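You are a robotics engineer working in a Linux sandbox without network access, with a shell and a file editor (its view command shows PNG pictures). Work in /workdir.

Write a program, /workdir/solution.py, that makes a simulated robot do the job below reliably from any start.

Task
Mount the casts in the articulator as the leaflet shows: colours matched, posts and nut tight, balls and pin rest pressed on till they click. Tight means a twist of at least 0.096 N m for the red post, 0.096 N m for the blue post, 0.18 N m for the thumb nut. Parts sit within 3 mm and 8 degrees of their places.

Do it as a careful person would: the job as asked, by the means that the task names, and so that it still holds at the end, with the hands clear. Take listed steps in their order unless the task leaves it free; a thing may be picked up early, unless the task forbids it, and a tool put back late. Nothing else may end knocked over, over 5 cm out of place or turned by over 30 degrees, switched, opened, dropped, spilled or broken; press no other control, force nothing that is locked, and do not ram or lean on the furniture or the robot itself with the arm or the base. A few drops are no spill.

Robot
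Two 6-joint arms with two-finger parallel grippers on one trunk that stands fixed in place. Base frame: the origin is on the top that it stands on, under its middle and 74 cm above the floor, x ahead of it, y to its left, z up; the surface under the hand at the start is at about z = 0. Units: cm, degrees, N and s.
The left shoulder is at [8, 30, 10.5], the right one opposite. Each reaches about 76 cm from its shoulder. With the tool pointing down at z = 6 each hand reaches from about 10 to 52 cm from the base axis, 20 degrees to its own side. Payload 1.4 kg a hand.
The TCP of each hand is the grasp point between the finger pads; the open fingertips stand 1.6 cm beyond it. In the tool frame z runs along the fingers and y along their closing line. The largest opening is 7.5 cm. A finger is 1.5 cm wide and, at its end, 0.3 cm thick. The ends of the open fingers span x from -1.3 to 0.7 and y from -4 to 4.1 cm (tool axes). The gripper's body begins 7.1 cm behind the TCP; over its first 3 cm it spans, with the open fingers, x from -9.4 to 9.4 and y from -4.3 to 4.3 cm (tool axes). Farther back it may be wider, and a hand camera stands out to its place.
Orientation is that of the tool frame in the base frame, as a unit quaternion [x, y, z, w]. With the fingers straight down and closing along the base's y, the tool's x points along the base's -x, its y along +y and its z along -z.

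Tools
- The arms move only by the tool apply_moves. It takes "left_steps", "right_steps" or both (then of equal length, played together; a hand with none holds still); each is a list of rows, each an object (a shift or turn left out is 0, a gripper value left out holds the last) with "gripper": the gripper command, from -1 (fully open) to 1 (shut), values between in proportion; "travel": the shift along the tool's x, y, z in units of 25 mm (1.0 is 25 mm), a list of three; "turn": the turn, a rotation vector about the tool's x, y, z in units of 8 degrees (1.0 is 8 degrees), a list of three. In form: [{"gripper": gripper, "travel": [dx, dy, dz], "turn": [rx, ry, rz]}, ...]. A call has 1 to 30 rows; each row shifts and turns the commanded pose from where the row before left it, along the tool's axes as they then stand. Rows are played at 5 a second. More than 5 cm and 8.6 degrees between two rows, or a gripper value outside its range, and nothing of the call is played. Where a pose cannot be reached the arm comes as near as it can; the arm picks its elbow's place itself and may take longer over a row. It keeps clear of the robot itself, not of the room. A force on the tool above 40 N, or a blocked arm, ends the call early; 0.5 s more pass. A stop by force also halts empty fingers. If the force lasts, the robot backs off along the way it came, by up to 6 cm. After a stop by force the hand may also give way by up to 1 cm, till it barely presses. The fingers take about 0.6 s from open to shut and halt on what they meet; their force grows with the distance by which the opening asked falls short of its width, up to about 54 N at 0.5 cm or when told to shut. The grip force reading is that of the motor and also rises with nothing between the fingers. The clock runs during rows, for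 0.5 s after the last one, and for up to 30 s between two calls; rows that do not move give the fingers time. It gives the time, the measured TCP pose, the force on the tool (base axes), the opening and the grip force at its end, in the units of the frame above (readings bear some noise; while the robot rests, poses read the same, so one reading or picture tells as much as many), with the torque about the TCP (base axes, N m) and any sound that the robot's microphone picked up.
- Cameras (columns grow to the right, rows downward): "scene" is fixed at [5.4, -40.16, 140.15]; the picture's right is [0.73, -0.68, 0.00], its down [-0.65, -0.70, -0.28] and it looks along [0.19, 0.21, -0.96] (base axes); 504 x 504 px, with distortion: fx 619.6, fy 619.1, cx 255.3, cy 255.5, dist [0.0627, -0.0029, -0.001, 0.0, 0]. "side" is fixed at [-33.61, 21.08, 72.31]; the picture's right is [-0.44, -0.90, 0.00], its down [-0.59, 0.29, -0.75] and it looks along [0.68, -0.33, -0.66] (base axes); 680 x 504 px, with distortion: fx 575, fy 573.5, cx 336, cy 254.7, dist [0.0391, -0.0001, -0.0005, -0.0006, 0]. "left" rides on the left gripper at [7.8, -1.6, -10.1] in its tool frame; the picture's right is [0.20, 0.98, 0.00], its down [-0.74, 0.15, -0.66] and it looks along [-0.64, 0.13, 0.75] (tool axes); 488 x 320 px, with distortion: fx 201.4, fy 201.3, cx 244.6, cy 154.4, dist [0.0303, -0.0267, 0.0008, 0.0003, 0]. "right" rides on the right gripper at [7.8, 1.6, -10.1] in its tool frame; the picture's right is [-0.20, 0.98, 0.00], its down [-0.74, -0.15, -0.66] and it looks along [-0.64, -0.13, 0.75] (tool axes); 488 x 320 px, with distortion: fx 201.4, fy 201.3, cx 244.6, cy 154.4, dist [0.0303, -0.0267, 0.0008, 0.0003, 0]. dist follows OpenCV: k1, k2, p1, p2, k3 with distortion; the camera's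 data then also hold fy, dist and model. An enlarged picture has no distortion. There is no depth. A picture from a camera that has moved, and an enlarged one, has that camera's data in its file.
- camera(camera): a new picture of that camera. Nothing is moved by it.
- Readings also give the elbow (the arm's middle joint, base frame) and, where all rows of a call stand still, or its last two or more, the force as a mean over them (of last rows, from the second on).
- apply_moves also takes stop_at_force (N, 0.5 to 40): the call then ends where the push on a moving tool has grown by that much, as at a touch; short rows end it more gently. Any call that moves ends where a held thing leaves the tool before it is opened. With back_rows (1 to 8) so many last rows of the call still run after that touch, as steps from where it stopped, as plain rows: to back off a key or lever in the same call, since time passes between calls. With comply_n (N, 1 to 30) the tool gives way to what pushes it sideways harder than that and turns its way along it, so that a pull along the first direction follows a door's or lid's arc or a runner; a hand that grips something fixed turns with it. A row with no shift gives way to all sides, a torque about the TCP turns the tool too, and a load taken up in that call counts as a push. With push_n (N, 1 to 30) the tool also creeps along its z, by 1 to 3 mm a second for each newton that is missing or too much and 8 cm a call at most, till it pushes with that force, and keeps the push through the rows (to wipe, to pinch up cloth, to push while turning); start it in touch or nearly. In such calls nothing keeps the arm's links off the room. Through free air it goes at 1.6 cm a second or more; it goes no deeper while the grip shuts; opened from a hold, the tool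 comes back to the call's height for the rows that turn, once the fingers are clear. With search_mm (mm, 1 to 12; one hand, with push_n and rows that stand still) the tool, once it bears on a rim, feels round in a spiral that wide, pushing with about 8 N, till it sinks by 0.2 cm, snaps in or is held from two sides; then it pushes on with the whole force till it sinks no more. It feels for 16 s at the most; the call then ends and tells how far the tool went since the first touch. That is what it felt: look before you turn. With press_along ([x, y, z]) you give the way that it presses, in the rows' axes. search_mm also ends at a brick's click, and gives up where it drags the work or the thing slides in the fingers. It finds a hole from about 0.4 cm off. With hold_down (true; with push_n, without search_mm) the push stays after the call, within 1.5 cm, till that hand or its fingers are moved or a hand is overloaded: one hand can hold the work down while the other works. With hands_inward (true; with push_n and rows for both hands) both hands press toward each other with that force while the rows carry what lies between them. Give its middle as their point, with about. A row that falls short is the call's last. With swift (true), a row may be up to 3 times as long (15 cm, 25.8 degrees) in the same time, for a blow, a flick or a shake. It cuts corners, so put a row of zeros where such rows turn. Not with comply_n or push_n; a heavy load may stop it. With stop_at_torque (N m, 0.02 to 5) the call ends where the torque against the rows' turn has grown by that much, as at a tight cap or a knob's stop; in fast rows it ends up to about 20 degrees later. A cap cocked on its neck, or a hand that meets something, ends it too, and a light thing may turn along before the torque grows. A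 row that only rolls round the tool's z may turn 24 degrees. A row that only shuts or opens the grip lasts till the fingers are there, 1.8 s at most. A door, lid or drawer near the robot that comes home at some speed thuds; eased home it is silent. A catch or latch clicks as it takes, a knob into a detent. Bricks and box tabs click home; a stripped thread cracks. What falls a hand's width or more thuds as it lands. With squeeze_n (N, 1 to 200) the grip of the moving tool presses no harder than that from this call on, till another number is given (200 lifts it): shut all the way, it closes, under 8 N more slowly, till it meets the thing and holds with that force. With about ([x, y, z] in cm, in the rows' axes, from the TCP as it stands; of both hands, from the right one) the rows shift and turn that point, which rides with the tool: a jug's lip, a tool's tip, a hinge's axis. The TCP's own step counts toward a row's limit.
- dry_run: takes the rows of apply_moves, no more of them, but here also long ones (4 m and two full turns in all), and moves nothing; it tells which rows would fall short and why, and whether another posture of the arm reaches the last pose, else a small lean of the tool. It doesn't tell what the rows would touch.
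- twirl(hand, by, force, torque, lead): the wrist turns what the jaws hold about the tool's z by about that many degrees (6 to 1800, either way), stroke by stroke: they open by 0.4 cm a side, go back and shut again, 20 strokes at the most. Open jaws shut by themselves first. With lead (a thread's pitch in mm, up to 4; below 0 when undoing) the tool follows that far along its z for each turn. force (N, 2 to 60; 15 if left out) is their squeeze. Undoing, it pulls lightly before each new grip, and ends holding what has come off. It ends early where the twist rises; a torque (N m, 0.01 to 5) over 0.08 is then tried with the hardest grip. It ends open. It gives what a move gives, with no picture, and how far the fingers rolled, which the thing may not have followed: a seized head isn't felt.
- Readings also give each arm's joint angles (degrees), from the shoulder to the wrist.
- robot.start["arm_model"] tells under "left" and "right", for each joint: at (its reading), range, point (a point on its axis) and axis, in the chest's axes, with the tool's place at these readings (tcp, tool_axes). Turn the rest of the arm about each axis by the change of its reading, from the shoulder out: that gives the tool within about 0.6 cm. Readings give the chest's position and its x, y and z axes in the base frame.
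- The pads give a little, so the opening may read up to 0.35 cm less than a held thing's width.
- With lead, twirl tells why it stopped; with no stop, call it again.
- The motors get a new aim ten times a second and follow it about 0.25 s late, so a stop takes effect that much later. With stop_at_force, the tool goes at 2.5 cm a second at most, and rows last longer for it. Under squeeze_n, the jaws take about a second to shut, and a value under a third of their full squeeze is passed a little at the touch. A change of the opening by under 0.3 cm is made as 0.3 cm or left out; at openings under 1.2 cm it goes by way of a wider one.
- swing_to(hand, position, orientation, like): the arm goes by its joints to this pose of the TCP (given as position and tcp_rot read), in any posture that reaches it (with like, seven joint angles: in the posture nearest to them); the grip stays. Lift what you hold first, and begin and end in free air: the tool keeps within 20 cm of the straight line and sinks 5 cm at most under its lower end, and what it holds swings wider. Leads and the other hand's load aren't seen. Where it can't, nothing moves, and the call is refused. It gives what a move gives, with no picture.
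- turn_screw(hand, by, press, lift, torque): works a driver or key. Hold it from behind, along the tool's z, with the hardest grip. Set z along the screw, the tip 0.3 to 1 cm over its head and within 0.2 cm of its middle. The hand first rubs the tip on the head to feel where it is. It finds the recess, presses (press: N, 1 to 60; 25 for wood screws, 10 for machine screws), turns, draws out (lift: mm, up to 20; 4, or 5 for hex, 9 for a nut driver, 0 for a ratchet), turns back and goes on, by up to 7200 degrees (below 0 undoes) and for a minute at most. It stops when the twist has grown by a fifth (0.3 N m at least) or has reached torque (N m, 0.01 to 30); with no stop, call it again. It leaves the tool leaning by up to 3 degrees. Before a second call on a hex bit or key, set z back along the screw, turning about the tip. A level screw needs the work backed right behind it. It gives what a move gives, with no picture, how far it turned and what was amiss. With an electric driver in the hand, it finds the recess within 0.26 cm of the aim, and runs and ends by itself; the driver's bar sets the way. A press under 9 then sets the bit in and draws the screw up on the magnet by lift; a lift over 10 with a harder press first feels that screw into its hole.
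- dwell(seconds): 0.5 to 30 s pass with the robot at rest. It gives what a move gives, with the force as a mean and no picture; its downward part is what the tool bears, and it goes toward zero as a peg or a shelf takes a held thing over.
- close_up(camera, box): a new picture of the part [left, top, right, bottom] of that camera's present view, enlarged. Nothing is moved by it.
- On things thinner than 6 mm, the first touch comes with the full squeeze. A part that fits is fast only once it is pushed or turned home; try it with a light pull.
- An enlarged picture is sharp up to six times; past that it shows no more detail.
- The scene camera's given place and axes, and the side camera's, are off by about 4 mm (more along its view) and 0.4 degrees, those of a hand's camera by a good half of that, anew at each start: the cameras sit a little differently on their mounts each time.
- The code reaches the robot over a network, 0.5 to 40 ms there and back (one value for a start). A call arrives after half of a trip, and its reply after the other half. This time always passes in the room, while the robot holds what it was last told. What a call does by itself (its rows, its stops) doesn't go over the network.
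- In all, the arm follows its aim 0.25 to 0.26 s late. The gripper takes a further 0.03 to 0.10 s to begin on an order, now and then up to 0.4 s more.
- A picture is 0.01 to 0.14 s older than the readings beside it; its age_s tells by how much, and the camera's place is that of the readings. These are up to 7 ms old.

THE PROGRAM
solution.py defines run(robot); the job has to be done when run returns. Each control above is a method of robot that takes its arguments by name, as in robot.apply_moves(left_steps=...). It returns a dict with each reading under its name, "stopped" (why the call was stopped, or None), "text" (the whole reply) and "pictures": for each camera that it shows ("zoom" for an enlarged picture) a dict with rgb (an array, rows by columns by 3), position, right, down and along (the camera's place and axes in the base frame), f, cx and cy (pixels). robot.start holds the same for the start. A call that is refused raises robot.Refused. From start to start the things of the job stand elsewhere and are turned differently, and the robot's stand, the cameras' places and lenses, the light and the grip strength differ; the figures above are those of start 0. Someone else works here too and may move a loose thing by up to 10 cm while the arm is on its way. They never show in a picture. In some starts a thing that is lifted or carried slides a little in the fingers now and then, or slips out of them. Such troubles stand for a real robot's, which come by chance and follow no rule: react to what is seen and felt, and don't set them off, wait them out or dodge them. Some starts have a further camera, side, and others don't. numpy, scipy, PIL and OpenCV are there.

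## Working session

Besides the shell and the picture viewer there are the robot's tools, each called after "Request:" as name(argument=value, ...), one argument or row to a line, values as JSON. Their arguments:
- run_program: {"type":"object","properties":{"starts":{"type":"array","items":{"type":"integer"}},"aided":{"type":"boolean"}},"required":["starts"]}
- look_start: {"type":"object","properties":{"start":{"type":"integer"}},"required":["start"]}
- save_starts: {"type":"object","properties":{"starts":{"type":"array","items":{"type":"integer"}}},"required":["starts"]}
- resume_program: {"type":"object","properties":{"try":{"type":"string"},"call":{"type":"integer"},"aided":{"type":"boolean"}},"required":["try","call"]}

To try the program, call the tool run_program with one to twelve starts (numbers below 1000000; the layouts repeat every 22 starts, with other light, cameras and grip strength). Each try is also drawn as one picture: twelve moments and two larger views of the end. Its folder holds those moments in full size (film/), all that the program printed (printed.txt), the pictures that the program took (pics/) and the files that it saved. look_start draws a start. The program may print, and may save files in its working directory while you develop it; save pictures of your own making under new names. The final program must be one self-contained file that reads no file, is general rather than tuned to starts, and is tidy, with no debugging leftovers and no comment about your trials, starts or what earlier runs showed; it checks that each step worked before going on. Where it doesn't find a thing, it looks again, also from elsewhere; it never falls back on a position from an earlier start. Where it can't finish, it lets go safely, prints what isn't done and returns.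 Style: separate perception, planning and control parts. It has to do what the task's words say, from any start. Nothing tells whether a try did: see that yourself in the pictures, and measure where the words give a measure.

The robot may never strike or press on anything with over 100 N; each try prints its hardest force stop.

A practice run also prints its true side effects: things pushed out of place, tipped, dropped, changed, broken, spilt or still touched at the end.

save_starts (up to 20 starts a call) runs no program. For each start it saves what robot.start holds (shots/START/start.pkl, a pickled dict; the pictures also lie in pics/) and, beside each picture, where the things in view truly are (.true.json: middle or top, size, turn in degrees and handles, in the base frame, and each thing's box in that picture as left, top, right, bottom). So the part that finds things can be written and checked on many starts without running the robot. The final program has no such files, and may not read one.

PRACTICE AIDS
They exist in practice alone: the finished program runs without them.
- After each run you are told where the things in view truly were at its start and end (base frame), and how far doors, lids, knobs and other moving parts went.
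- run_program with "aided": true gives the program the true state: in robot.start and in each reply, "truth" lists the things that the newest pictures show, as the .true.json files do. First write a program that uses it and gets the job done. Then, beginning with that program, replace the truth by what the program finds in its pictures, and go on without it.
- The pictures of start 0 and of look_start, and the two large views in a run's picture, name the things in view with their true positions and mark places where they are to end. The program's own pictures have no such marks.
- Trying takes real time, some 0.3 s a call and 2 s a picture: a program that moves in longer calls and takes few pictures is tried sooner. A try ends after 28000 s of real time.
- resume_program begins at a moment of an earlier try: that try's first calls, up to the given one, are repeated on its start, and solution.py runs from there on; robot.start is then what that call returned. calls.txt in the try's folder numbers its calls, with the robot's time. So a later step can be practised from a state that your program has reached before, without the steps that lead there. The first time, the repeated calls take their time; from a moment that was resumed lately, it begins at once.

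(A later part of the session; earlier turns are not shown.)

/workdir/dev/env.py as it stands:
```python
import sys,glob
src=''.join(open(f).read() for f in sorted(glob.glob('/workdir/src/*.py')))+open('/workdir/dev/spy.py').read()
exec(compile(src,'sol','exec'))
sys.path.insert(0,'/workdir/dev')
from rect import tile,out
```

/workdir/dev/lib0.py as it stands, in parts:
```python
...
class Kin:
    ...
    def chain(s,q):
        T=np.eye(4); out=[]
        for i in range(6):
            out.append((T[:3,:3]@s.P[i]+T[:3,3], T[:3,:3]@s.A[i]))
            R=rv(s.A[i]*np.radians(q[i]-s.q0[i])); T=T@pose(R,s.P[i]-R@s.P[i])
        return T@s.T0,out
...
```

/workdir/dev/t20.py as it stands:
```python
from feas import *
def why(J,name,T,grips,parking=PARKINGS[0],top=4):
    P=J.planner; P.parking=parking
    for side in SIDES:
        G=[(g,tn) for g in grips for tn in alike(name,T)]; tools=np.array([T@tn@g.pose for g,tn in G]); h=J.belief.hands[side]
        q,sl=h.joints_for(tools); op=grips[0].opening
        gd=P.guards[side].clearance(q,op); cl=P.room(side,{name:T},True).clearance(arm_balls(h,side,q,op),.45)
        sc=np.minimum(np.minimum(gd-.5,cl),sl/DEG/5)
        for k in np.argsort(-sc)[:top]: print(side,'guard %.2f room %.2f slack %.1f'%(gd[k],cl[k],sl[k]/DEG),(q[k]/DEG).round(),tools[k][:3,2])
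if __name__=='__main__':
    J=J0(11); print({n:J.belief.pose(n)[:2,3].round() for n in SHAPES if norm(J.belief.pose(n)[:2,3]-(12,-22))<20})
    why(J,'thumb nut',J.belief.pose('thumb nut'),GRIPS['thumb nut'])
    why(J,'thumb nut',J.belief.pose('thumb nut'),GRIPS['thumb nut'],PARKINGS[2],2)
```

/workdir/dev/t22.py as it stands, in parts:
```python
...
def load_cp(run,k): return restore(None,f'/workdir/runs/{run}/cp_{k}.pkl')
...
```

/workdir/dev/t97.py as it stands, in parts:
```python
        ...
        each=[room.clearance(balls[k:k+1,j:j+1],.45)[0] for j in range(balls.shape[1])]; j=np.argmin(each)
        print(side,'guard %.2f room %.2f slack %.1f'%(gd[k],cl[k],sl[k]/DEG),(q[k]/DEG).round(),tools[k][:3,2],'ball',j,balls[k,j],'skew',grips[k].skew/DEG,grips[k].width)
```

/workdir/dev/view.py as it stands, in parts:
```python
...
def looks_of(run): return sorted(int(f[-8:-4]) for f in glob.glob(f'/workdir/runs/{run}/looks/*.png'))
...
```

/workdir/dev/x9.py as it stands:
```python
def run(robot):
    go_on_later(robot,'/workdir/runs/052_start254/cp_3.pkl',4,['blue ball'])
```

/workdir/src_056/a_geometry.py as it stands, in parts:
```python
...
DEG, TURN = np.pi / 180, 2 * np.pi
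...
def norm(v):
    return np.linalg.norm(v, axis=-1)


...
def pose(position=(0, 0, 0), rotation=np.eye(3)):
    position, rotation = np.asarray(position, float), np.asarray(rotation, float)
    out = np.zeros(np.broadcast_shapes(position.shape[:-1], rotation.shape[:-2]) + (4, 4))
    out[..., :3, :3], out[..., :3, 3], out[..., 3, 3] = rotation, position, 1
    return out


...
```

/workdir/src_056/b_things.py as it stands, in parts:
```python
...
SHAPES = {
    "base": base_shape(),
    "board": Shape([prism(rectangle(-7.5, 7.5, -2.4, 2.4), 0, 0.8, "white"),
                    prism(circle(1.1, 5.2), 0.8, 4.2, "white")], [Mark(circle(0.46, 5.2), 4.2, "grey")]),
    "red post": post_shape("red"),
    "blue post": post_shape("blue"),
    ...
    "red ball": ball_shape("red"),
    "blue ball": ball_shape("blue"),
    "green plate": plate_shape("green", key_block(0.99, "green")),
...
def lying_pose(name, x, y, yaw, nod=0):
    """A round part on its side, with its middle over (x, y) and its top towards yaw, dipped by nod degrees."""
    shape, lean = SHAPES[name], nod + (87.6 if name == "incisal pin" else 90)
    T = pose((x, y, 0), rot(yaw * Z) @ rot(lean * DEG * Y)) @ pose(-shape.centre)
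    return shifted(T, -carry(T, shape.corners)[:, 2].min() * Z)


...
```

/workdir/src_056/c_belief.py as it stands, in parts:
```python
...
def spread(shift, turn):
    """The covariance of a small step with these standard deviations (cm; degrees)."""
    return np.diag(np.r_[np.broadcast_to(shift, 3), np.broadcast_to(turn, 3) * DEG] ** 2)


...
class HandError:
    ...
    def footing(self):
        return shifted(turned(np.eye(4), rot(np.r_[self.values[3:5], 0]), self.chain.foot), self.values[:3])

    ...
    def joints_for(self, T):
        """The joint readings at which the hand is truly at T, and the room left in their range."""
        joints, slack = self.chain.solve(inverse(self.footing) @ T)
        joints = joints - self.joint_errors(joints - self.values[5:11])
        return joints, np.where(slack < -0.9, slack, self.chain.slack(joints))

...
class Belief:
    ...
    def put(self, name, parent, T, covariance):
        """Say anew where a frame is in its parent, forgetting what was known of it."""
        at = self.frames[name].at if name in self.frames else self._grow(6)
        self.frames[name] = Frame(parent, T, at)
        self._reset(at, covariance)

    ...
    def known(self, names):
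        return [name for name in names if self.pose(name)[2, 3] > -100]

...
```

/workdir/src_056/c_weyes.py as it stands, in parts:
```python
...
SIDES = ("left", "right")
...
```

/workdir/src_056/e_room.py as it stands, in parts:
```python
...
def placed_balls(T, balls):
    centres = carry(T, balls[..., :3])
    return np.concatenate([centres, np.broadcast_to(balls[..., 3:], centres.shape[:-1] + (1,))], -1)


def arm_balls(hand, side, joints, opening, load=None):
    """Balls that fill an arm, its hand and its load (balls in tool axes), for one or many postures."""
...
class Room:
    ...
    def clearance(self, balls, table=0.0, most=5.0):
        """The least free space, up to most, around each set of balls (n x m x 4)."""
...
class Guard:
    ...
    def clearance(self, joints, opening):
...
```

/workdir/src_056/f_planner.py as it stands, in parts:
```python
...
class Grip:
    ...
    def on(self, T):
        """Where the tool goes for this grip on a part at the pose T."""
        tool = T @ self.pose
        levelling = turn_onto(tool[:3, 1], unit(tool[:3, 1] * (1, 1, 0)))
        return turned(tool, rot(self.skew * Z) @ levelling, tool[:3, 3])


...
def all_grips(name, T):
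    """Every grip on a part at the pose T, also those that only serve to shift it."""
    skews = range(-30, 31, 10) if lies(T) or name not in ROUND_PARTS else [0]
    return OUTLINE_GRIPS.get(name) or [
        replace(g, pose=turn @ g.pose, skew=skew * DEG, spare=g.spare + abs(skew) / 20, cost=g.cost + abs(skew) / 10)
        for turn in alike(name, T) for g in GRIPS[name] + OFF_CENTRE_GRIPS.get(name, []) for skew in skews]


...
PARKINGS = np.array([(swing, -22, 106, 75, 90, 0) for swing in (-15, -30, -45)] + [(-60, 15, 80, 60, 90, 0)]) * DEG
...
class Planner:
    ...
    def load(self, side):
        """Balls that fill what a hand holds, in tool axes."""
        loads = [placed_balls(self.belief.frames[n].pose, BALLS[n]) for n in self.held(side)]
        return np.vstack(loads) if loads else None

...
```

```bash
cd /workdir/dev && cat > t103.py <<'EOF'
from t22 import *
def show(run,k,x,y,yaw,n='blue ball'):
    job=load_cp(run,k); J=job.bench; b=J.belief
    T=lying_pose(n,x,y,yaw*DEG); b.put(n,None,T,spread(.1,1))
    print({k:b.pose(k)[:2,3].round(1) for k in b.known(SHAPES) if norm(b.pose(k)[:2,3]-T[:2,3])<25})
    P=J.planner; grips=all_grips(n,T); tools=np.array([g.on(T) for g in grips]); print(len(grips))
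    for park in (0,3):
      P.parking=PARKINGS[park]
      for side in SIDES:
        h=b.hands[side]; q,sl=h.joints_for(tools); ops=np.array([g.opening for g in grips])
        room=P.room(side,{n:T},True); gd=np.zeros(len(q)); cl=gd.copy()
        for op in np.unique(ops):
            m=ops==op; gd[m]=P.guards[side].clearance(q[m],op); cl[m]=room.clearance(arm_balls(h,side,q[m],op),.45)
        sc=np.minimum(np.minimum(gd,cl),sl/DEG/5); sc[tools[:,2,2]>-.2]=-99
        for k in np.argsort(-sc)[:3]:
            balls=arm_balls(h,side,q[k:k+1],ops[k]); each=[room.clearance(balls[:,j:j+1],.45)[0] for j in range(balls.shape[1])]; j=np.argmin(each)
            print(park,side,'guard %.2f room %.2f slack %.1f'%(gd[k],cl[k],sl[k]/DEG),(q[k]/DEG).round(),tools[k][:3,2].round(2),'ball',j,balls[0,j].round(1),'skew',round(grips[k].skew/DEG),grips[k].width,ops[k])
show('056_start264',3,12.7,30.6,101)
show('052_start254',3,4.55,17.8,-64)
EOF
python3 t103.py; cat ../src/d_kinematics.py; grep -n "def lying_pose" -A14 ../src/*.py
```

```text
{'blue ball': array([12.9, 29.3]), 'upper arm': array([25.7, 14.4]), 'wax box': array([26.5, 43.6])}
798
0 left guard -0.67 room -0.62 slack 21.1 [-24.  12. 139.  67.  85.   5.] [-0.55 -0.33 -0.77] ball 20 [10.1 32.1  1.1  0.2] skew 20 2.58 4.88
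0 left guard -0.84 room -0.90 slack 23.3 [-29.  -0. 144.  65.  84.  10.] [-0.38 -0.33 -0.87] ball 20 [ 9.9 31.9  1.   0.2] skew 30 2.58 5.38
0 left guard -0.93 room -0.84 slack 23.9 [-25. -26. 151.  63.  87.  15.] [-0.13 -0.11 -0.98] ball 55 [10.8 34.1  5.1  1.1] skew 30 2.58 5.38
0 right guard -0.34 room -1.52 slack -10.1 [ 71.  56.  65.  31.  52. 128.] [-0.46  0.53 -0.71] ball 130 [15.2 29.8 16.   2.4] skew 30 1.8 4.6
0 right guard -0.31 room -2.25 slack -8.5 [ 72.  57.  59.  39.  56. 127.] [-0.42  0.49 -0.77] ball 130 [14.4 30.7 16.2  2.4] skew 30 1.8 4.6
0 right guard -0.27 room -3.34 slack -6.9 [ 74.  62.  43.  56.  64. 125.] [-0.33  0.38 -0.87] ball 130 [12.8 32.6 16.1  2.4] skew 30 1.8 4.6
3 left guard -0.67 room -0.62 slack 21.1 [-24.  12. 139.  67.  85.   5.] [-0.55 -0.33 -0.77] ball 20 [10.1 32.1  1.1  0.2] skew 20 2.58 4.88
3 left guard -0.84 room -0.90 slack 23.3 [-29.  -0. 144.  65.  84.  10.] [-0.38 -0.33 -0.87] ball 20 [ 9.9 31.9  1.   0.2] skew 30 2.58 5.38
3 left guard -0.93 room -0.84 slack 23.9 [-25. -26. 151.  63.  87.  15.] [-0.13 -0.11 -0.98] ball 55 [10.8 34.1  5.1  1.1] skew 30 2.58 5.38
3 right guard -0.34 room -1.52 slack -10.1 [ 71.  56.  65.  31.  52. 128.] [-0.46  0.53 -0.71] ball 130 [15.2 29.8 16.   2.4] skew 30 1.8 4.6
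3 right guard -0.31 room -2.25 slack -8.5 [ 72.  57.  59.  39.  56. 127.] [-0.42  0.49 -0.77] ball 130 [14.4 30.7 16.2  2.4] skew 30 1.8 4.6
3 right guard -0.27 room -3.34 slack -6.9 [ 74.  62.  43.  56.  64. 125.] [-0.33  0.38 -0.87] ball 130 [12.8 32.6 16.1  2.4] skew 30 1.8 4.6
{'board': array([22.9, 32. ]), 'blue ball': array([ 4., 19.]), 'orange plate': array([10.9, -4.2]), 'incisal pin': array([22.4, 26.9])}
798
0 left guard -0.79 room -0.68 slack 14.8 [ 84.  23. 124.  73.  82.   9.] [-0.18  0.62 -0.77] ball 101 [4.3 8.  0.1 1.2] skew -10 1.8 3.6
0 left guard -0.81 room -0.12 slack 24.5 [ 90.   2. 135.  64.  86.   8.] [-0.04  0.34 -0.94] ball 13 [ 5.5  4.5 14.5  4.6] skew -20 1.8 4.1
0 left guard -0.70 room -0.84 slack 15.1 [ 84.  23. 124.  73.  82.   9.] [-0.18  0.62 -0.77] ball 101 [ 4.4  7.9 -0.1  1.2] skew -10 1.8 3.6
0 right guard -0.58 room -0.87 slack 5.5 [ 104.   37.   84.   46.  106. -113.] [ 0.28  0.2  -0.94] ball 65 [ 4.  20.3  1.   0.2] skew 10 2.58 4.38
0 right guard -1.03 room -1.01 slack 14.9 [ 104.   42.   76.   53.  107. -101.] [ 0.31  0.15 -0.94] ball 95 [ 2.4 19.9  4.3  0.8] skew 0 2.58 3.88
0 right guard -0.08 room -0.90 slack -6.0 [ 103.   33.   91.   39.  104. -124.] [ 0.24  0.25 -0.94] ball 65 [ 3.4 20.3  1.   0.2] skew 20 2.58 4.88
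3 left guard -0.79 room -0.68 slack 14.8 [ 84.  23. 124.  73.  82.   9.] [-0.18  0.62 -0.77] ball 101 [4.3 8.  0.1 1.2] skew -10 1.8 3.6
3 left guard -0.81 room -0.12 slack 24.5 [ 90.   2. 135.  64.  86.   8.] [-0.04  0.34 -0.94] ball 13 [ 5.5  4.5 14.5  4.6] skew -20 1.8 4.1
3 left guard -0.70 room -0.84 slack 15.1 [ 84.  23. 124.  73.  82.   9.] [-0.18  0.62 -0.77] ball 101 [ 4.4  7.9 -0.1  1.2] skew -10 1.8 3.6
3 right guard -0.58 room -0.87 slack 5.5 [ 104.   37.   84.   46.  106. -113.] [ 0.28  0.2  -0.94] ball 65 [ 4.  20.3  1.   0.2] skew 10 2.58 4.38
3 right guard -1.03 room -1.01 slack 14.9 [ 104.   42.   76.   53.  107. -101.] [ 0.31  0.15 -0.94] ball 95 [ 2.4 19.9  4.3  0.8] skew 0 2.58 3.88
3 right guard -0.08 room -0.90 slack -6.0 [ 103.   33.   91.   39.  104. -124.] [ 0.24  0.25 -0.94] ball 65 [ 3.4 20.3  1.   0.2] skew 20 2.58 4.88
# ======================================================================================
# Planning: the arms' kinematics and room
# ======================================================================================

JOINTS = [0, 1, 3, 4, 5, 6]
DOWN = np.diag([-1.0, 1.0, -1.0])
FULL_OPENING = 7.5


def angle_about(axis, a, b):
    """The turn about an axis that takes direction a towards direction b."""
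    return np.arctan2(np.cross(a, b) @ axis, (a * b).sum(-1) - (a @ axis) * (b @ axis))


class Chain:
    """One arm as the robot describes it: six turning joints, the middle three parallel."""

    def __init__(self, model, chest):
        self.rest = np.array(model["at"])[JOINTS] * DEG
        self.limits = np.array(model["range"])[JOINTS] * DEG
        self.points = np.array(model["point"])[JOINTS] + chest
        self.axes = unit(np.array(model["axis"])[JOINTS])
        self.tool = pose(np.array(model["tcp"]) + chest, rot(rotvec(np.array(model["tool_axes"]).T)))
        self.wrist = self.points[5] + self.axes[5] * ((self.points[4] - self.points[5]) @ self.axes[5])
        self.foot = self.points[0] * (1, 1, 0)
        self.upper, self.fore = (v - v @ self.axes[1] * self.axes[1] for v in np.diff(self.points[1:4], axis=0))
        self.weights = {1: (12.4, self.points[1:3].mean(0)), 2: (8.5, self.points[2:4].mean(0)),
                        3: (4.6, self.points[4]), 4: (3.5, self.wrist), 5: (7.0, point(self.tool, (-3.5, 0, -9)))}

    def links(self, q):
        """How each link has moved from the rest posture: six poses for each posture."""
        out, T = [], np.eye(4)
        for j in range(6):
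            R = rot((q[..., j, None] - self.rest[j]) * self.axes[j])
            T = T @ pose(self.points[j] - R @ self.points[j], R)
            out.append(T)
        return out

    def forward(self, q):
        return self.links(q)[5] @ self.tool

    def rates(self, q, at=(0, 0, 0)):
        """How fast a point of the tool shifts and turns (base axes) with each joint."""
        links = self.links(q)
        place = point(links[5] @ self.tool, at)
        axes = [L[..., :3, :3] @ a for L, a in zip(links, self.axes)]
        return np.stack([np.concatenate([np.cross(a, place - point(L, p)), a], -1)
                         for L, a, p in zip(links, axes, self.points)], -1)

    def torques(self, q):
        """About what torque (N m) the links' weights put on each joint."""
        links, moment, total, out = self.links(q), 0.0, 0.0, np.zeros(q.shape)
        for j in range(5, 0, -1):
            weight, centre = self.weights[j]
            moment, total = moment + weight * point(links[j], centre), total + weight
            lever, axis = moment - total * point(links[j], self.points[j]), links[j][..., :3, :3] @ self.axes[j]
            out[..., j] = (lever[..., 0] * axis[..., 1] - lever[..., 1] * axis[..., 0]) / 100
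        return out

    def slack(self, q):
        """How far the joints stay inside their range; each cm short of the full stretch counts as two degrees."""
        span = norm(self.upper + rot((q[..., 2, None] - self.rest[2]) * self.axes[2]) @ self.fore)
        stretch = 2 * DEG * (norm(self.upper) + norm(self.fore) - span)
        return np.minimum(np.minimum(q - self.limits[:, 0], self.limits[:, 1] - q).min(-1), stretch)

    def within(self, q, margin=0.3 * DEG):
        return np.clip(q, self.limits[:, 0] + margin, self.limits[:, 1] - margin)

    def solve(self, T):
        """Joint angles (elbow up) for tool poses, and how far they stay inside their range."""
        single = T.ndim == 2
        G = T.reshape(-1, 4, 4) @ inverse(self.tool)
        (a1, a2, a3, a4, a5, a6), (p1, p2, _, p4), upper, fore = self.axes, self.points[:4], self.upper, self.fore
        ahead = np.cross(a2, Z)
        wrist = point(G, self.wrist) - p1
        side = np.arcsin(np.clip((self.wrist - p1) @ a2 / (norm(wrist[:, :2]) + 1e-9), -1, 1))
        t1 = angle_about(a1, ahead, wrist) - side * a1[2]
        back = rot(-t1[:, None] * a1)
        R = back @ G[:, :3, :3]
        roll_axis = R @ a6
        lean = np.cross(a5, a6) @ a2
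        t5 = np.sign(lean) * (np.arcsin(np.clip(roll_axis @ a2, -1, 1)) - np.arcsin(a6 @ a2))
        R5 = rot(t5[:, None] * a5)
        pitch = angle_about(a2, R5 @ a6, roll_axis)
        R4 = rot(pitch[:, None] * a2)
        t6 = angle_about(a6, a5, np.swapaxes(R4 @ R5, 1, 2) @ R @ a5)
        reach = (back @ wrist[..., None])[..., 0] + p1 - R4 @ (self.wrist - p4) - p2
        span = norm(reach - np.outer(reach @ a2, a2))
        cosine = (span ** 2 - upper @ upper - fore @ fore) / (2 * norm(upper) * norm(fore))
        bend = np.arccos(np.clip(cosine, -1, 1)) - angle_about(a2, upper, fore)
        t2 = angle_about(a2, upper + rot(bend[:, None] * a2) @ fore, reach)
        turns = np.stack([t1, t2, bend * (a3 @ a2), (pitch - t2 - bend) * (a4 @ a2), t5, t6], -1)
        q = wrap(turns + self.rest)
        slack = np.where(np.abs(cosine) < 1, self.slack(q), -np.abs(cosine))
        return (q[0], slack[0]) if single else (q, slack)
../src/b_things.py:76:def lying_pose(name, x, y, yaw, nod=0):
../src/b_things.py-77-    """A round part on its side, with its middle over (x, y) and its top towards yaw, dipped by nod degrees."""
../src/b_things.py-78-    shape, lean = SHAPES[name], nod + (87.6 if name == "incisal pin" else 90)
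../src/b_things.py-79-    T = pose((x, y, 0), rot(yaw * Z) @ rot(lean * DEG * Y)) @ pose(-shape.centre)
../src/b_things.py-80-    return shifted(T, -carry(T, shape.corners)[:, 2].min() * Z)
../src/b_things.py-81-
../src/b_things.py-82-
../src/b_things.py-83-def stances(name):
../src/b_things.py-84-    """The ways in which a thing may rest on the table, with its middle over the origin."""
../src/b_things.py-85-    upright = pose(rotation=rot(60 * DEG * X * (name == "leaflet")))
../src/b_things.py-86-    upright = shifted(upright, -point(upright, SHAPES[name].centre) * (1, 1, 0))
../src/b_things.py-87-    lying = lying_pose(name, 0, 0, 0)
../src/b_things.py-88-    return [lying] if name == "incisal pin" else [lying, upright] if "post" in name or "ball" in name else [upright]
../src/b_things.py-89-
../src/b_things.py-90-
```

```bash
cd /workdir/dev && ls -la /tmp/bad*.pkl; cat feas.py; cat t22.py; cat t35.py; python3 - <<'EOF'
import pickle,glob,numpy as np
for f in sorted(glob.glob('/tmp/bad*.pkl')):
    for n,name,T,none in pickle.load(open(f,'rb')):
        print(f,n,name,T[:2,3].round(1),'NONE' if none else 'tight')
EOF
```

```text
-rw-r--r-- 1 agent agent 1831 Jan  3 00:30 /tmp/bad1.pkl
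-rw-r--r-- 1 agent agent  991 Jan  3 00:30 /tmp/bad2.pkl
from env import *
SEED=int(os.environ.get('SEED',0)); MIRROR=bool(os.environ.get('MIRROR'))
def undist(p):
    K=np.array([[p['f'],0,p['cx']-.5],[0,p.get('fy',p['f']),p['cy']-.5],[0,0,1]]); K2=K.copy(); K2[1,1]=K2[0,0]
    return dict(p,rgb=cv2.undistort(p['rgb'],K,np.array(p.get('dist',[0]*5),float),None,K2))
class R0:
    def __init__(s,n): s.start=pickle.load(open(f'/workdir/shots/{n}/start.pkl','rb'))
class J0:
    def __init__(s,n,mirror=False):
        Spy.truth={}; r=R0(n); s.belief=b=Belief(); st=r.start
        for k in SIDES: b.add_hand(k,Chain(st['arm_model'][k],np.array(st['chest position'])),st)
        s.eyes=Eyes(r,b); s.finder=Finder(b,s.eyes); s.planner=Planner(b,s.finder); v=View(Picture(undist(st['pictures']['scene'])),b.pose('scene camera'),s.eyes.arms_in('scene')); s.finder.table=Area(np.vstack([s.finder.table.corners,bare_table(v)*(1,-1 if mirror else 1,1)])); seed_from_truth(s,n)
        if SEED:
            rng=np.random.default_rng(SEED*100+n)
            for h in b.hands.values(): h.values[:11]=rng.normal(size=11)*np.r_[.7,.5,.25,np.array([.4,.4,.3,.2,.2,2.2,2.2,3.2])*DEG]
        if mirror:
            for k,f in b.frames.items():
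                if k in SHAPES and f.parent is None and f.pose[2,3]>-100:
                    c=point(f.pose,SHAPES[k].centre); ax=f.pose[:3,2] if lies(f.pose) and k!='leaflet' else f.pose[:3,0 if k in ('board','red post','blue post') else 1]
                    f.pose=shifted(turned(f.pose,rot(-2*np.arctan2(ax[1],ax[0])*Z),c),-2*c[1]*Y)
LAY=[0,1,2,3,4,5,50,51]+list(range(8,22))
if __name__=='__main__':
  for n in ([int(a) for a in sys.argv[1:]] or LAY):
    J=J0(n,MIRROR); b=J.belief; row=[]; t=time.time(); l=J.planner.room_for_posts()
    if l: row.append(f'SLIDE {l.side[0]}{l.cost:.0f}'); b.put('base',None,l.goal,spread(.1,1))
    B=b.pose('base')
    for s in STEPS:
        G=B@pose(s.seat)
        row.append(''.join(w[0] for w in s.name.split())+':')
        for k in range(4):
            l=J.planner.next_leg(s,G)
            if l is None: row[-1]+='---- '+str(b.pose(s.name)[:2,3].round()); break
            row[-1]+=f'{l.side[0]}{l.cost:.0f}'+('(skew%.0f)'%(l.grip.skew/DEG) if l.grip.skew else '')+('(P%.0f)'%(J.planner.parking[0]/DEG) if J.planner.parking[0]<-.3 else '')+'!'*CAUTIONS.index(J.planner.caution)+'+'*(not l.last)
            J.planner.working=l.side
            if l.last: break
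            b.put(s.name,None,l.goal,spread(.1,1))
        b.put(s.name,'base',pose(s.seat),spread(.1,1))
        if s.turns:
            w=J.planner.somehow(lambda:J.planner.sweep(s.name,shifted(G,s.rest*Z),SCREW_GRIPS[s.name])); row[-1]+='/SWEEP----' if w is None else '/%s%.0f'%(w[0][0],w[2]/DEG)
        if s.pressed and J.planner.somehow(lambda:J.planner.approach(s.name,PRESSES[s.name])) is None: row[-1]+='/PRESS----'
    print(n,B[:2,3].round(),round(yaw_of(B)/DEG),' '.join(row),'%.0fs'%(time.time()-t),flush=True)
from t20 import *
class NoRobot: start=None
def load_cp(run,k): return restore(None,f'/workdir/runs/{run}/cp_{k}.pkl')
if __name__=='__main__':
    job=load_cp('035_start4',11); J=job.bench; b=J.belief
    for n in ('upper arm','leaflet'): T=b.pose(n); print(n,T[:3,3],yaw_of(T)/DEG)
    print([ (t['name'],t['centre'],t['yaw'],t['size']) for t in Spy.truth.values() if t['name']=='leaflet'])
    why(J,'upper arm',b.pose('upper arm'),GRIPS['upper arm']+OFF_CENTRE_GRIPS['upper arm'])
    s=STEPS[11]; print('seat'); why(J,'upper arm',J.seat(s),GRIPS['upper arm'])
    for side in SIDES: print(side,J.planner.grip_costs(side,'upper arm',GRIPS['upper arm'],J.seat(s),s.entry+.7)[0])
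"""t35.py run name..: when things truly moved"""
from view import *
run=sys.argv[1]; last={}
for n in looks_of(run):
    t=pickle.load(open(f'/workdir/runs/{run}/looks/{n:04d}.pkl','rb'))['truth']
    for name in sys.argv[2:]:
        if name in t:
            v=(t[name]['centre'],t[name]['yaw'],t[name]['tilt'],t[name].get('foot_top_z'))
            if v!=last.get(name): print(n,name,v); last[name]=v
/tmp/bad1.pkl 1 pin rest [54.1  4.9] NONE
/tmp/bad1.pkl 3 blue ball [74.3 44.9] NONE
/tmp/bad1.pkl 3 blue ball [75.5 30.2] NONE
/tmp/bad1.pkl 3 blue ball [73.1 38.5] NONE
/tmp/bad1.pkl 3 pin rest [73.5 36.9] NONE
/tmp/bad1.pkl 3 pin rest [76.1 44.6] NONE
/tmp/bad1.pkl 3 pin rest [75.7 49.7] NONE
/tmp/bad1.pkl 4 blue ball [74.8 46.8] NONE
/tmp/bad1.pkl 51 thumb nut [ 65.2 -13.2] NONE
/tmp/bad1.pkl 8 thumb nut [ 35.6 -27. ] NONE
/tmp/bad2.pkl 15 pin rest [64.8 12.9] NONE
/tmp/bad2.pkl 17 pin rest [12.4 31.4] NONE
/tmp/bad2.pkl 18 upper cast [ 72.  -28.5] tight
/tmp/bad2.pkl 21 pin rest [72.7 46.2] NONE
/tmp/bad2.pkl 21 wax bite [ 14.3 -25.2] tight
```

```bash
cd /workdir && cat src/g_arm.py; sed -n 1,75p src/b_things.py
```

```text
# ======================================================================================
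# Control: moving one arm
# ======================================================================================

FRICTION = np.array([0.15, 0.33, 0.33, 0.33, 0.22, 0.18]) * DEG
STIFFNESS = np.array([80, 80, 80, 10, 10, 10]) * 100.0


class Trouble(Exception):
    """A step that did not work out."""


class Halted(Trouble):
    """An arm is at the end of its reach, or the robot kept it from coming nearer to its own body."""


class Touched(Trouble):
    """An arm met something on its way."""


class Unseen(Trouble):
    """A thing is not where it was believed to be."""

    def __init__(self, name):
        super().__init__(f"the {name} is not where it was")
        self.name = name


def rows_between(A, B, shift=4.8, turn=8.4 * DEG):
    """Rows of apply_moves that take the commanded pose from A to B."""
    distance, angle = gap(A, B)
    way = between(A, B, np.linspace(0, 1, int(max(distance / shift, angle / turn)) + 2))
    return [{"travel": (s[:3] / 2.5).tolist(), "turn": (s[3:] / (8 * DEG)).tolist()}
            for s in step_of(inverse(way[:-1]) @ way[1:])]


class Arm:
    """Moves one hand to true poses, in spite of the errors of its readings and of friction."""

    def __init__(self, robot, side, belief, eyes, guard):
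        self.robot, self.side, self.belief, self.eyes, self.guard = robot, side, belief, eyes, guard
        self.hand = belief.hands[side]
        self.chain, self.reading = self.hand.chain, robot.start
        self.aim, self.droop = reading_pose(robot.start, side), np.zeros(6)
        self.aim_known = self.leaning = self.clicked = False

    @property
    def pose(self):
        return self.hand.pose

    @property
    def opening(self):
        return self.reading[f"{self.side}_grip_width"]

    @property
    def force(self):
        return np.array(self.reading.get(f"{self.side}_mean force", self.reading[f"{self.side}_contact_force"]))

    @property
    def twist(self):
        """The torque about the upright that works against a clockwise turn, with the joints' friction in it."""
        return self.reading[f"{self.side}_wrist_torque"][2]

    def call(self, control, **arguments):
        try:
            self.reading = getattr(self.robot, control)(**arguments)
        except self.robot.Refused as refusal:
            self.lose_aim()
            raise Trouble(f"the robot refused a move: {refusal}") from refusal
        for side in SIDES:
            self.belief.follow(side, self.reading)
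            self.eyes.openings[side] = self.reading[f"{side}_grip_width"]
        self.clicked |= bool(re.search("snap|click", self.reading.get("heard") or ""))
        if self.reading["stopped"] or "out of reach" in self.reading["text"]:
            self.lose_aim()
        if "left the tool" in (self.reading["stopped"] or ""):
            raise Trouble(f"a part slipped out of the {self.side} hand")
        leant, self.leaning = self.leaning, " leant on " in self.reading["text"]
        if self.leaning and not leant:
            raise Touched(f"the {self.side} arm touched something")
        short = re.search(r"short by ([\d.]+) cm and ([\d.]+) deg", self.reading["text"])
        if short and "would meet" in self.reading["text"]:
            self.guard.note_halt(self.hand.joints, self.opening)
            raise Halted(f"the {self.side} arm came too near to the robot")
        if short and (float(short[1]) > 1 or float(short[2]) > 4):
            raise Trouble(f"the {self.side} arm fell {short[0]}rees")
        return self.reading

    def lose_aim(self):
        """After a stop or a control that moves by itself, the commanded pose is only roughly known."""
        self.aim, self.aim_known = self.chain.forward(self.hand.joints + self.droop), False

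    def regain_aim(self):
        """Each relative move takes the commanded pose a little astray; where it has gone far, set it anew."""
        if not self.aim_known or np.abs(self.droop).max() > 0.5 * DEG:
            self.swing(self.hand.joints)

    def swing(self, joints):
        """Command a posture that is very near outright."""
        self.aim, self.droop = self.chain.forward(self.chain.within(joints)), np.zeros(6)
        with contextlib.suppress(Trouble):
            self.call("swing_to", hand=self.side, position=self.aim[:3, 3].tolist(),
                      orientation=Rotation.from_matrix(self.aim[:3, :3]).as_quat().tolist(),
                      like=self.reading[f"{self.side}_joint angles"])
            self.aim_known = not self.reading["stopped"]

    def command(self, postures, gripper=None):
        """Command these postures one after the other."""
        aims = [self.aim, *self.chain.forward(self.chain.within(np.array(postures)))]
        rows = [(row, b) for a, b in zip(aims, aims[1:]) for row in rows_between(a, b)]
        for first in range(0, len(rows), 30):
            steps = [row if gripper is None else dict(row, gripper=gripper) for row, _ in rows[first:first + 30]]
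            self.aim = aims[-1]
            if self.call("apply_moves", **{f"{self.side}_steps": steps})["stopped"]:
                raise Touched(f"the {self.side} arm was {self.reading['stopped']}")

    def _postures(self, way):
        """The postures for true poses that lead on from here in small steps."""
        postures, slack = self.hand.joints_for(way)
        if slack.min() < -5 * DEG or np.abs(np.diff(postures, axis=0, prepend=[self.hand.joints])).max() > 25 * DEG:
            raise Halted(f"the {self.side} arm does not reach there")
        return postures

    def _lead(self, goal):
        """The readings at which the joints are truly at goal, and how far the command must lead them."""
        way = goal - self.hand.joints - self.hand.play
        goal = goal - np.clip(self.hand.play - 5 * way, -self.hand.PLAY, self.hand.PLAY)
        return goal, self.droop + np.clip(2.3 * (goal - self.hand.joints), -FRICTION, FRICTION)

    def travel(self, route, opening=None):
        """Follow a route of postures through free air."""
        self.regain_aim()
        way = np.vstack([route[:1]] + [joint_way(a, b, 0.5)[1:] for a, b in zip(route, route[1:])])
        poses = self.chain.forward(way)
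        steps = step_of(inverse(poses[:-1]) @ poses[1:])
        effort = np.r_[0, np.cumsum(np.maximum(norm(steps[:, :3]) / 4.2, norm(steps[:, 3:]) / (7.6 * DEG)) + 1e-6)]
        paces = np.convolve(np.ones(int(effort[-1]) + 1), (0.3, 0.4, 0.3))
        marks = np.cumsum(paces) * effort[-1] / paces.sum()
        postures = np.array([np.interp(marks, effort, column) for column in way.T]).T
        lead = self.droop + np.clip(np.diff(postures, axis=0, prepend=way[:1]), -FRICTION, FRICTION)
        try:
            self.command(postures + lead, None if opening is None else gripper_value(opening))
        except Touched:
            self.back_out(way)
            raise
        if (np.abs(self.hand.joints - way[-1]) > FRICTION + 0.3 * DEG).any():
            self.swing(way[-1])

    def back_out(self, way):
        """Go back a little along a way on which the arm has met something, and shun that posture from now on."""
        met = self.hand.joints
        here = norm((way - met) * JOINT_WEIGHTS).argmin()
        self.command(way[max(here - 15, 0):here + 1:3][::-1] + self.droop)
        if norm((self.hand.joints - met) * JOINT_WEIGHTS) > 4:
            self.guard.touches.append(met)

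    def glide(self, T, pace=1.0, learn=True):
        """Move straight to the true pose T, by pace cm a row at most."""
        distance, angle = gap(self.pose, T)
        count = int(max(distance / pace, angle / (4 * DEG))) + 1
        way = self._postures(between(self.pose, T, np.arange(1, count + 1) / count))
        goal, lead = self._lead(way[-1])
        self.command(way + (goal - way[-1]) + lead)
        if learn:
            self.droop += 0.45 * np.clip(goal - self.hand.joints, -0.6 * DEG, 0.6 * DEG)
            self.droop = self.droop.clip(-1.5 * DEG, 1.5 * DEG)

    def relax(self):
        """Stop pushing."""
        self.glide(self.pose, learn=False)

    def _give(self, joints, at, force):
        """How far the command must lie beyond postures for a point of the tool to push down with a force."""
        return -force * self.chain.rates(joints + self.hand.joint_errors(joints), at)[..., 2, :] / STIFFNESS

    def trace(self, way, push=0.0):
        """Follow true poses that lie a row apart, pushing down with a force."""
        postures = self._postures(way)
        lead = self.droop + np.clip(2 * np.diff(postures, axis=0), -FRICTION, FRICTION)
        self.command(postures[1:] + lead + self._give(postures[1:], (0, 0, 0), push))

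    def bear_down(self, T, at, force):
        """Aim at the true pose T, and so far beyond it that a point of the tool pushes down with that force."""
        joints = self.hand.joints_for(T)[0]
        self.command([joints + self.droop + self._give(joints, at, force)] * 2)

    def settle(self, T, at=(0, 0, 0), within=(0.06, 0.15), tries=5, pace=1.0):
        """Glide till a point of the tool is where T puts it, within a level and an upright tolerance."""
        droop = self.droop.copy()
        for attempt in range(tries):
            miss = point(T, at) - point(self.pose, at)
            if norm(miss[:2]) < within[0] and abs(miss[2]) < within[1] and gap(self.pose, T)[1] < 0.8 * DEG:
                return
            if attempt > 1 and norm(miss) > 0.7:
                self.droop = droop
                self.guard.touches.append(self.hand.joints)
                raise Touched(f"something holds the {self.side} hand back")
            self.glide(T, pace)

    def fingers(self, opening, **options):
        return self.call("apply_moves", **{f"{self.side}_steps": [{"gripper": gripper_value(opening)}]}, **options)


def gripper_value(opening):
    return float(np.clip(1 - 2 * opening / FULL_OPENING, -1, 1))


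def key_block(z, colour):
    return prism(mirrored((0.85, -0.9), (1.35, 0.9)), z, z + 0.6, colour, top=0.12)


def base_shape():
    plates = [prism(outline, 0.3, 1.5, "grey", 0.1, 0.1)
              for outline in (rectangle(-7.4, 7.4, 4.1, 7.5, 0.8), rectangle(-3.2, 3.2, -8.8, 4.4, 1.2))]
    studs = [prism(circle(0.3, x, 5.8), 1.5, 2.7, "grey", 0.08) for x in (-5.5, 5.5)]
    discs = [Mark(circle(1.3, x, 5.8), 1.5, colour) for x, colour in ((-5.5, "red"), (5.5, "blue"))]
    return Shape(plates + studs + [key_block(1.5, "grey"), prism(circle(0.5, 0, -6.8), 1.5, 2.2, "grey", 0.12)], discs)


def post_shape(colour):
    return Shape([prism(circle(0.9), 0, 6.75, colour), prism(circle(0.44), 6.75, 8.8, "grey", 0.12)])


def ball_shape(colour):
    return Shape([prism(circle(0.89), 0.03, 1.3, colour)], [Mark(circle(0.57), 0.03, colour, -1)], (1.88 * Z, 0.7))


def plate_shape(colour, top):
    return Shape([prism(circle(2.8), 0, 0.97, colour), top], [Mark(mirrored((0, -2.52), (0.42, -1.79)), 1.0, "white")])


def upper_arm_shape():
    sockets = [prism(rectangle(x, x + 2.57, 4.5, 7.07, 0.25), 0, 1.58, "black") for x in (-6.8, 4.23)]
    bars = [prism(rectangle(-1.19, 1.19, -5.77, 4.6), 0.36, 1.18, "grey"),
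            prism(rectangle(-4.23, 4.23, 4.6, 6.96), 0.36, 1.18, "grey")]
    holes = [Mark(circle(0.35), 1.18, "black"), Mark(circle(0.34, 0, -6.8), 1.58, "black")]
    return Shape(sockets + bars + [prism(circle(1.08, 0, -6.8), 0, 1.58, "grey")], holes)


CAST = mirrored((1.27, -2.8), (2.64, -1.19), (3.33, 1.77), (2.635, 2.79))
TEETH = mirrored((0.8, -2.0), (2.0, -1.2), (2.7, 0.2), (3.05, 1.7), (2.8, 2.2))
BITE = mirrored((0, -2.74), (1.45, -2.37), (2.7, -1.14), (3.3, 1.05), (3.04, 1.55), (0, 2.35))
SHEET = rectangle(-21, 21, 0, 30.3)
SHAPES = {
    "base": base_shape(),
    "board": Shape([prism(rectangle(-7.5, 7.5, -2.4, 2.4), 0, 0.8, "white"),
                    prism(circle(1.1, 5.2), 0.8, 4.2, "white")], [Mark(circle(0.46, 5.2), 4.2, "grey")]),
    "red post": post_shape("red"),
    "blue post": post_shape("blue"),
    "beam": Shape([prism(rectangle(-6.82, 6.82, -1.1, 1.1, 0.52), 0, 0.95, "grey")],
                  [Mark(circle(0.51, x), 0.97, "black") for x in (-5.5, 5.5)]),
    "red ball": ball_shape("red"),
    "blue ball": ball_shape("blue"),
    "green plate": plate_shape("green", key_block(0.99, "green")),
    "pin rest": Shape([prism(circle(1.5), 0, 1.12, "white")], [Mark(circle(0.5), 1.2, "grey")]),
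    "lower cast": Shape([prism(inset(CAST, 0.08), 0, 1.2, "white"), prism(CAST, 1.2, 2.28, "yellow"),
                         prism(TEETH, 2.27, 3.75, "yellow", drawn=False)]),
    "wax bite": Shape([prism(BITE, 0, 0.97, "red")], [Mark(inset(BITE, 0.24), 0.97, "red")]),
    "upper cast": Shape([prism(TEETH, -0.05, 1.31, "slate", drawn=False), prism(CAST, 1.3, 2.6, "slate"),
                         prism(inset(CAST, 0.03), 2.6, 3.68, "white"), key_block(3.69, "white")]),
    "orange plate": plate_shape("orange", prism(circle(0.29), 0.97, 3.0, "grey", 0.08)),
    "upper arm": upper_arm_shape(),
    "incisal pin": Shape([prism(circle(0.3), 0, 10.0, "grey"), prism(circle(0.71), 10.0, 11.58, "grey")]),
    "thumb nut": Shape([prism(circle(1.38), 0.55, 1.56, "black"), prism(circle(0.8), 0, 0.55, "black", drawn=False)],
                       [Mark(circle(0.42), 1.62, "black")]),
    "leaflet": Shape([prism(SHEET, -0.4, 0, "grey")]),
    "wax box": Shape([prism(rectangle(-9, 9, -4.5, 4.5), 0, 4, "red")],
                     [Mark(rectangle(-9, 9, -4.5, -0.6), 4, "white")]),
    "putty tub": Shape([prism(circle(4.5), 0, 1.3, "white"), prism(circle(4.5), 1.3, 5.8, "blue", 0.4),
                        prism(circle(4.1), 5.8, 7.5, "blue")]),
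}
SCENERY = ("leaflet", "wax box", "putty tub")
IN_BOARD = {"red post": pose((-5.2, 0, 0.8)), "blue post": pose((0, 0, 0.8)), "incisal pin": pose((5.2, 0, 1.2))}
ROUND_PARTS = {"red post", "blue post", "red ball", "blue ball", "pin rest", "incisal pin", "thumb nut", "putty tub"}


def lies(T):
    return abs(T[2, 2]) < 0.45
```

```bash
cd /workdir/dev && cat > t104.py <<'EOF'
"""moves of loose things between two looks that stay on the table"""
from view import *
import glob
for d in sorted(glob.glob('/workdir/runs/05[26]_start*')):
    run=os.path.basename(d); last={}; first={}
    for n in looks_of(run):
        t=pickle.load(open(f'/workdir/runs/{run}/looks/{n:04d}.pkl','rb'))['truth']
        for name,v in t.items():
            c=np.array(v['centre'])
            if name in last and name not in first:
                d_=c-last[name][0]
                if norm(d_)>0.5:
                    first[name]=1
                    if abs(d_[2])<0.15 and norm(d_)>1: print(run,'L%d'%(int(run.split('start')[1])%22),n,name,last[name][0].round(1),'->',c.round(1),'yaw',last[name][1],'->',v['yaw'],'d %.1f'%norm(d_),flush=True)
            last[name]=(c,v['yaw'])
EOF
time python3 t104.py
```

```text
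052_start252 L10 443 pin rest [20.3 32.4  0.6] -> [18.3 27.9  0.6] yaw -135.0 -> -138.0 d 4.9
052_start254 L12 295 blue ball [ 9.  10.9  0.9] -> [ 4.5 17.7  0.9] yaw 26.0 -> -64.0 d 8.2
052_start256 L14 495 wax bite [ 23.2 -21.    0.5] -> [ 21.9 -26.9   0.5] yaw -22.0 -> -22.0 d 6.0
052_start259 L17 287 beam [31.6 41.1  0.5] -> [30.8 46.6  0.5] yaw -87.0 -> -87.0 d 5.6
052_start260 L18 101 base [ 20.9 -22.9   1.4] -> [ 22.9 -22.8   1.4] yaw 142.0 -> 127.0 d 2.0
056_start264 L0 277 blue ball [12.9 23.7  0.9] -> [12.7 30.6  0.9] yaw 106.0 -> 101.0 d 6.9
056_start267 L3 299 blue ball [67.1 37.   0.9] -> [64.5 30.3  0.9] yaw -137.0 -> -43.0 d 7.2
056_start268 L4 533 pin rest [43.4 49.9  0.6] -> [47.3 53.9  0.6] yaw -141.0 -> -131.0 d 5.6
056_start271 L7 611 upper arm [26.8 13.5  0.8] -> [22.2 19.7  0.8] yaw 45.0 -> 45.0 d 7.7
056_start282 L18 100 base [ 20.9 -22.9   1.4] -> [ 22.6 -22.9   1.4] yaw 142.0 -> 133.0 d 1.7
real	0m4.501s
user	0m1.728s
sys	0m1.495s
```

```bash
cd /workdir/dev && cat > t105.py <<'EOF'
from t22 import *
def parts(G,joints,opening):
    links = G.chain.links(joints)
    fingers = [(G.FINGER + (0, opening / 2, 0, 0)) * (1, side, 1, 1) for side in (1, -1)]
    hand = placed_balls(links[5] @ G.chain.tool, np.vstack([G.hand, *fingers]))
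    arm = np.hstack([placed_balls(links[0], G.shoulder), placed_balls(links[1], G.upper)])[:, None]
    apart = norm(hand[:, :, None, :3] - arm[..., :3]) - hand[:, :, None, 3] - arm[..., 3]
    allb=np.hstack([hand, placed_balls(links[3], G.wrist)])
    fx=np.array([G.fixed.clearance(allb[:,j:j+1],np.inf,8.)[0]-2.5 for j in range(allb.shape[1])])
    return 'apart %.2f %s fixed %.2f ball %d'%(apart.min(),np.unravel_index(apart[0].argmin(),apart[0].shape),fx.min(),fx.argmin())
if __name__=='__main__':
    job=load_cp('056_start264',3); J=job.bench; b=J.belief; n='blue ball'
    T=lying_pose(n,12.7,30.6,101*DEG); b.put(n,None,T,spread(.1,1)); P=J.planner
    grips=[g for g in all_grips(n,T) if abs(g.skew)<.01 and g.width>2]; side='left'; h=b.hands[side]
    print(h.values.round(3), h.footing.round(3))
    for g in grips:
        tool=g.on(T); q,sl=h.joints_for(tool[None]); op=g.opening
        room=P.room(side,{n:T},True); balls=arm_balls(h,side,q,op); each=[room.clearance(balls[:,j:j+1],.45)[0] for j in range(balls.shape[1])]; j=np.argmin(each)
        if sl[0]>-10*DEG: print(tool[:3,2].round(2),tool[:3,3].round(1),(q[0]/DEG).round(),'slack %.0f'%(sl[0]/DEG),parts(P.guards[side],q,op),'room %.2f'%min(each),j,balls[0,j].round(1))
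EOF
python3 t105.py
```

```text
[ 0.93 -0.02 -0.37  0.   -0.01 -0.   -0.    0.    0.03  0.01  0.01  0.   -0.    0.    0.   -0.    0.    0.    0.   -0.   -0.   -0.   -0.  ] [[ 1.   -0.   -0.01  0.93]
 [-0.    1.   -0.   -0.02]
 [ 0.01  0.    1.   -0.46]
 [ 0.    0.    0.    1.  ]]
[0.75 0.15 0.64] [12.1 30.5  0.1] [164. 111. 123.  75.  94.   3.] slack 7 apart 2.85 (np.int64(0), np.int64(4)) fixed -4.22 ball 16 room -22.42 11 [ -2.9  27.  -18.6   4.3]
[0.63 0.12 0.77] [12.1 30.5 -0. ] [158. 120. 118.  80.  97.   8.] slack -2 apart 3.54 (np.int64(0), np.int64(4)) fixed -3.39 ball 16 room -24.99 11 [  0.7  27.3 -21.1   4.3]
[ 0.49  0.1  -0.87] [12.2 30.5  1.9] [ 17. -84. 158.  77. 103.  25.] slack 4 apart -4.52 (np.int64(4), np.int64(0)) fixed -0.93 ball 8 room -1.31 60 [ 9.8 33.2  6.3  1.2]
[ 0.34  0.07 -0.94] [12.3 30.5  1.9] [ -3. -69. 158.  70.  92.   7.] slack 17 apart -2.97 (np.int64(4), np.int64(0)) fixed -0.23 ball 8 room -0.98 60 [10.7 33.4  6.5  1.2]
[ 0.17  0.03 -0.98] [12.4 30.5  1.9] [ -7. -53. 156.  66.  90.   4.] slack 19 apart -2.86 (np.int64(1), np.int64(2)) fixed 0.35 ball 8 room -0.14 60 [11.6 33.6  6.6  1.2]
[ 0.  0. -1.] [12.7 30.6  1.8] [ -8. -37. 153.  63.  89.   3.] slack 22 apart -3.44 (np.int64(1), np.int64(2)) fixed 1.10 ball 8 room 0.67 61 [13.5 28.6  0.4  0.2]
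[-0.17 -0.03 -0.98] [12.5 30.6  1.9] [ -9. -24. 150.  63.  89.   2.] slack 25 apart -3.67 (np.int64(0), np.int64(2)) fixed 1.17 ball 7 room 0.61 20 [11.4 32.5  0.6  0.2]
[ 0.17  0.03 -0.98] [12.9 30.6  1.9] [142. -68. 160.  94.  93. -27.] slack -6 apart -7.54 (np.int64(4), np.int64(1)) fixed -3.93 ball 15 room -3.61 91 [ 7.8 32.5  3.5  0.8]
[-0.34 -0.07 -0.94] [12.6 30.6  1.9] [ -9. -11. 146.  63.  89.   1.] slack 25 apart -3.51 (np.int64(0), np.int64(2)) fixed 1.07 ball 7 room 0.45 20 [11.2 32.4  0.8  0.2]
[ 0.34  0.07 -0.94] [12.8 30.6  1.9] [161. -52. 163.  86.  92.  -8.] slack 2 apart -7.78 (np.int64(4), np.int64(0)) fixed -4.79 ball 9 room -4.56 96 [ 5.8 32.4  3.1  1.1]
[-0.49 -0.1  -0.87] [12.7 30.6  1.9] [ -9.   1. 142.  65.  89.   1.] slack 23 apart -2.63 (np.int64(0), np.int64(2)) fixed 0.94 ball 7 room 0.30 20 [11.1 32.4  1.   0.2]
[ 0.49  0.1  -0.87] [12.7 30.6  1.9] [164. -34. 164.  77.  92.  -5.] slack 9 apart -5.93 (np.int64(4), np.int64(0)) fixed -5.72 ball 15 room -4.72 57 [ 5.8 26.1  2.8  1.2]
[-0.63 -0.12 -0.77] [12.7 30.6  1.8] [ -9.  13. 139.  67.  88.   1.] slack 21 apart -1.43 (np.int64(0), np.int64(2)) fixed 0.76 ball 7 room -0.56 101 [22.2 29.3  0.2  1.2]
[ 0.63  0.12 -0.77] [12.7 30.6  1.8] [165. -14. 164.  68.  92.  -3.] slack 8 apart -3.97 (np.int64(4), np.int64(0)) fixed -6.31 ball 15 room -4.88 103 [ 6.  32.5  2.6  1.2]
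[-0.75 -0.15 -0.64] [12.7 30.6  1.7] [-10.  24. 135.  70.  88.   1.] slack 18 apart -0.13 (np.int64(0), np.int64(3)) fixed 0.53 ball 7 room -2.68 13 [30.3 34.   6.   4.6]
[ 0.75  0.15 -0.64] [12.7 30.6  1.7] [166.   4. 163.  61.  92.  -2.] slack 7 apart -2.06 (np.int64(4), np.int64(0)) fixed -6.19 ball 15 room -4.85 103 [ 6.  32.5  1.5  1.2]
```

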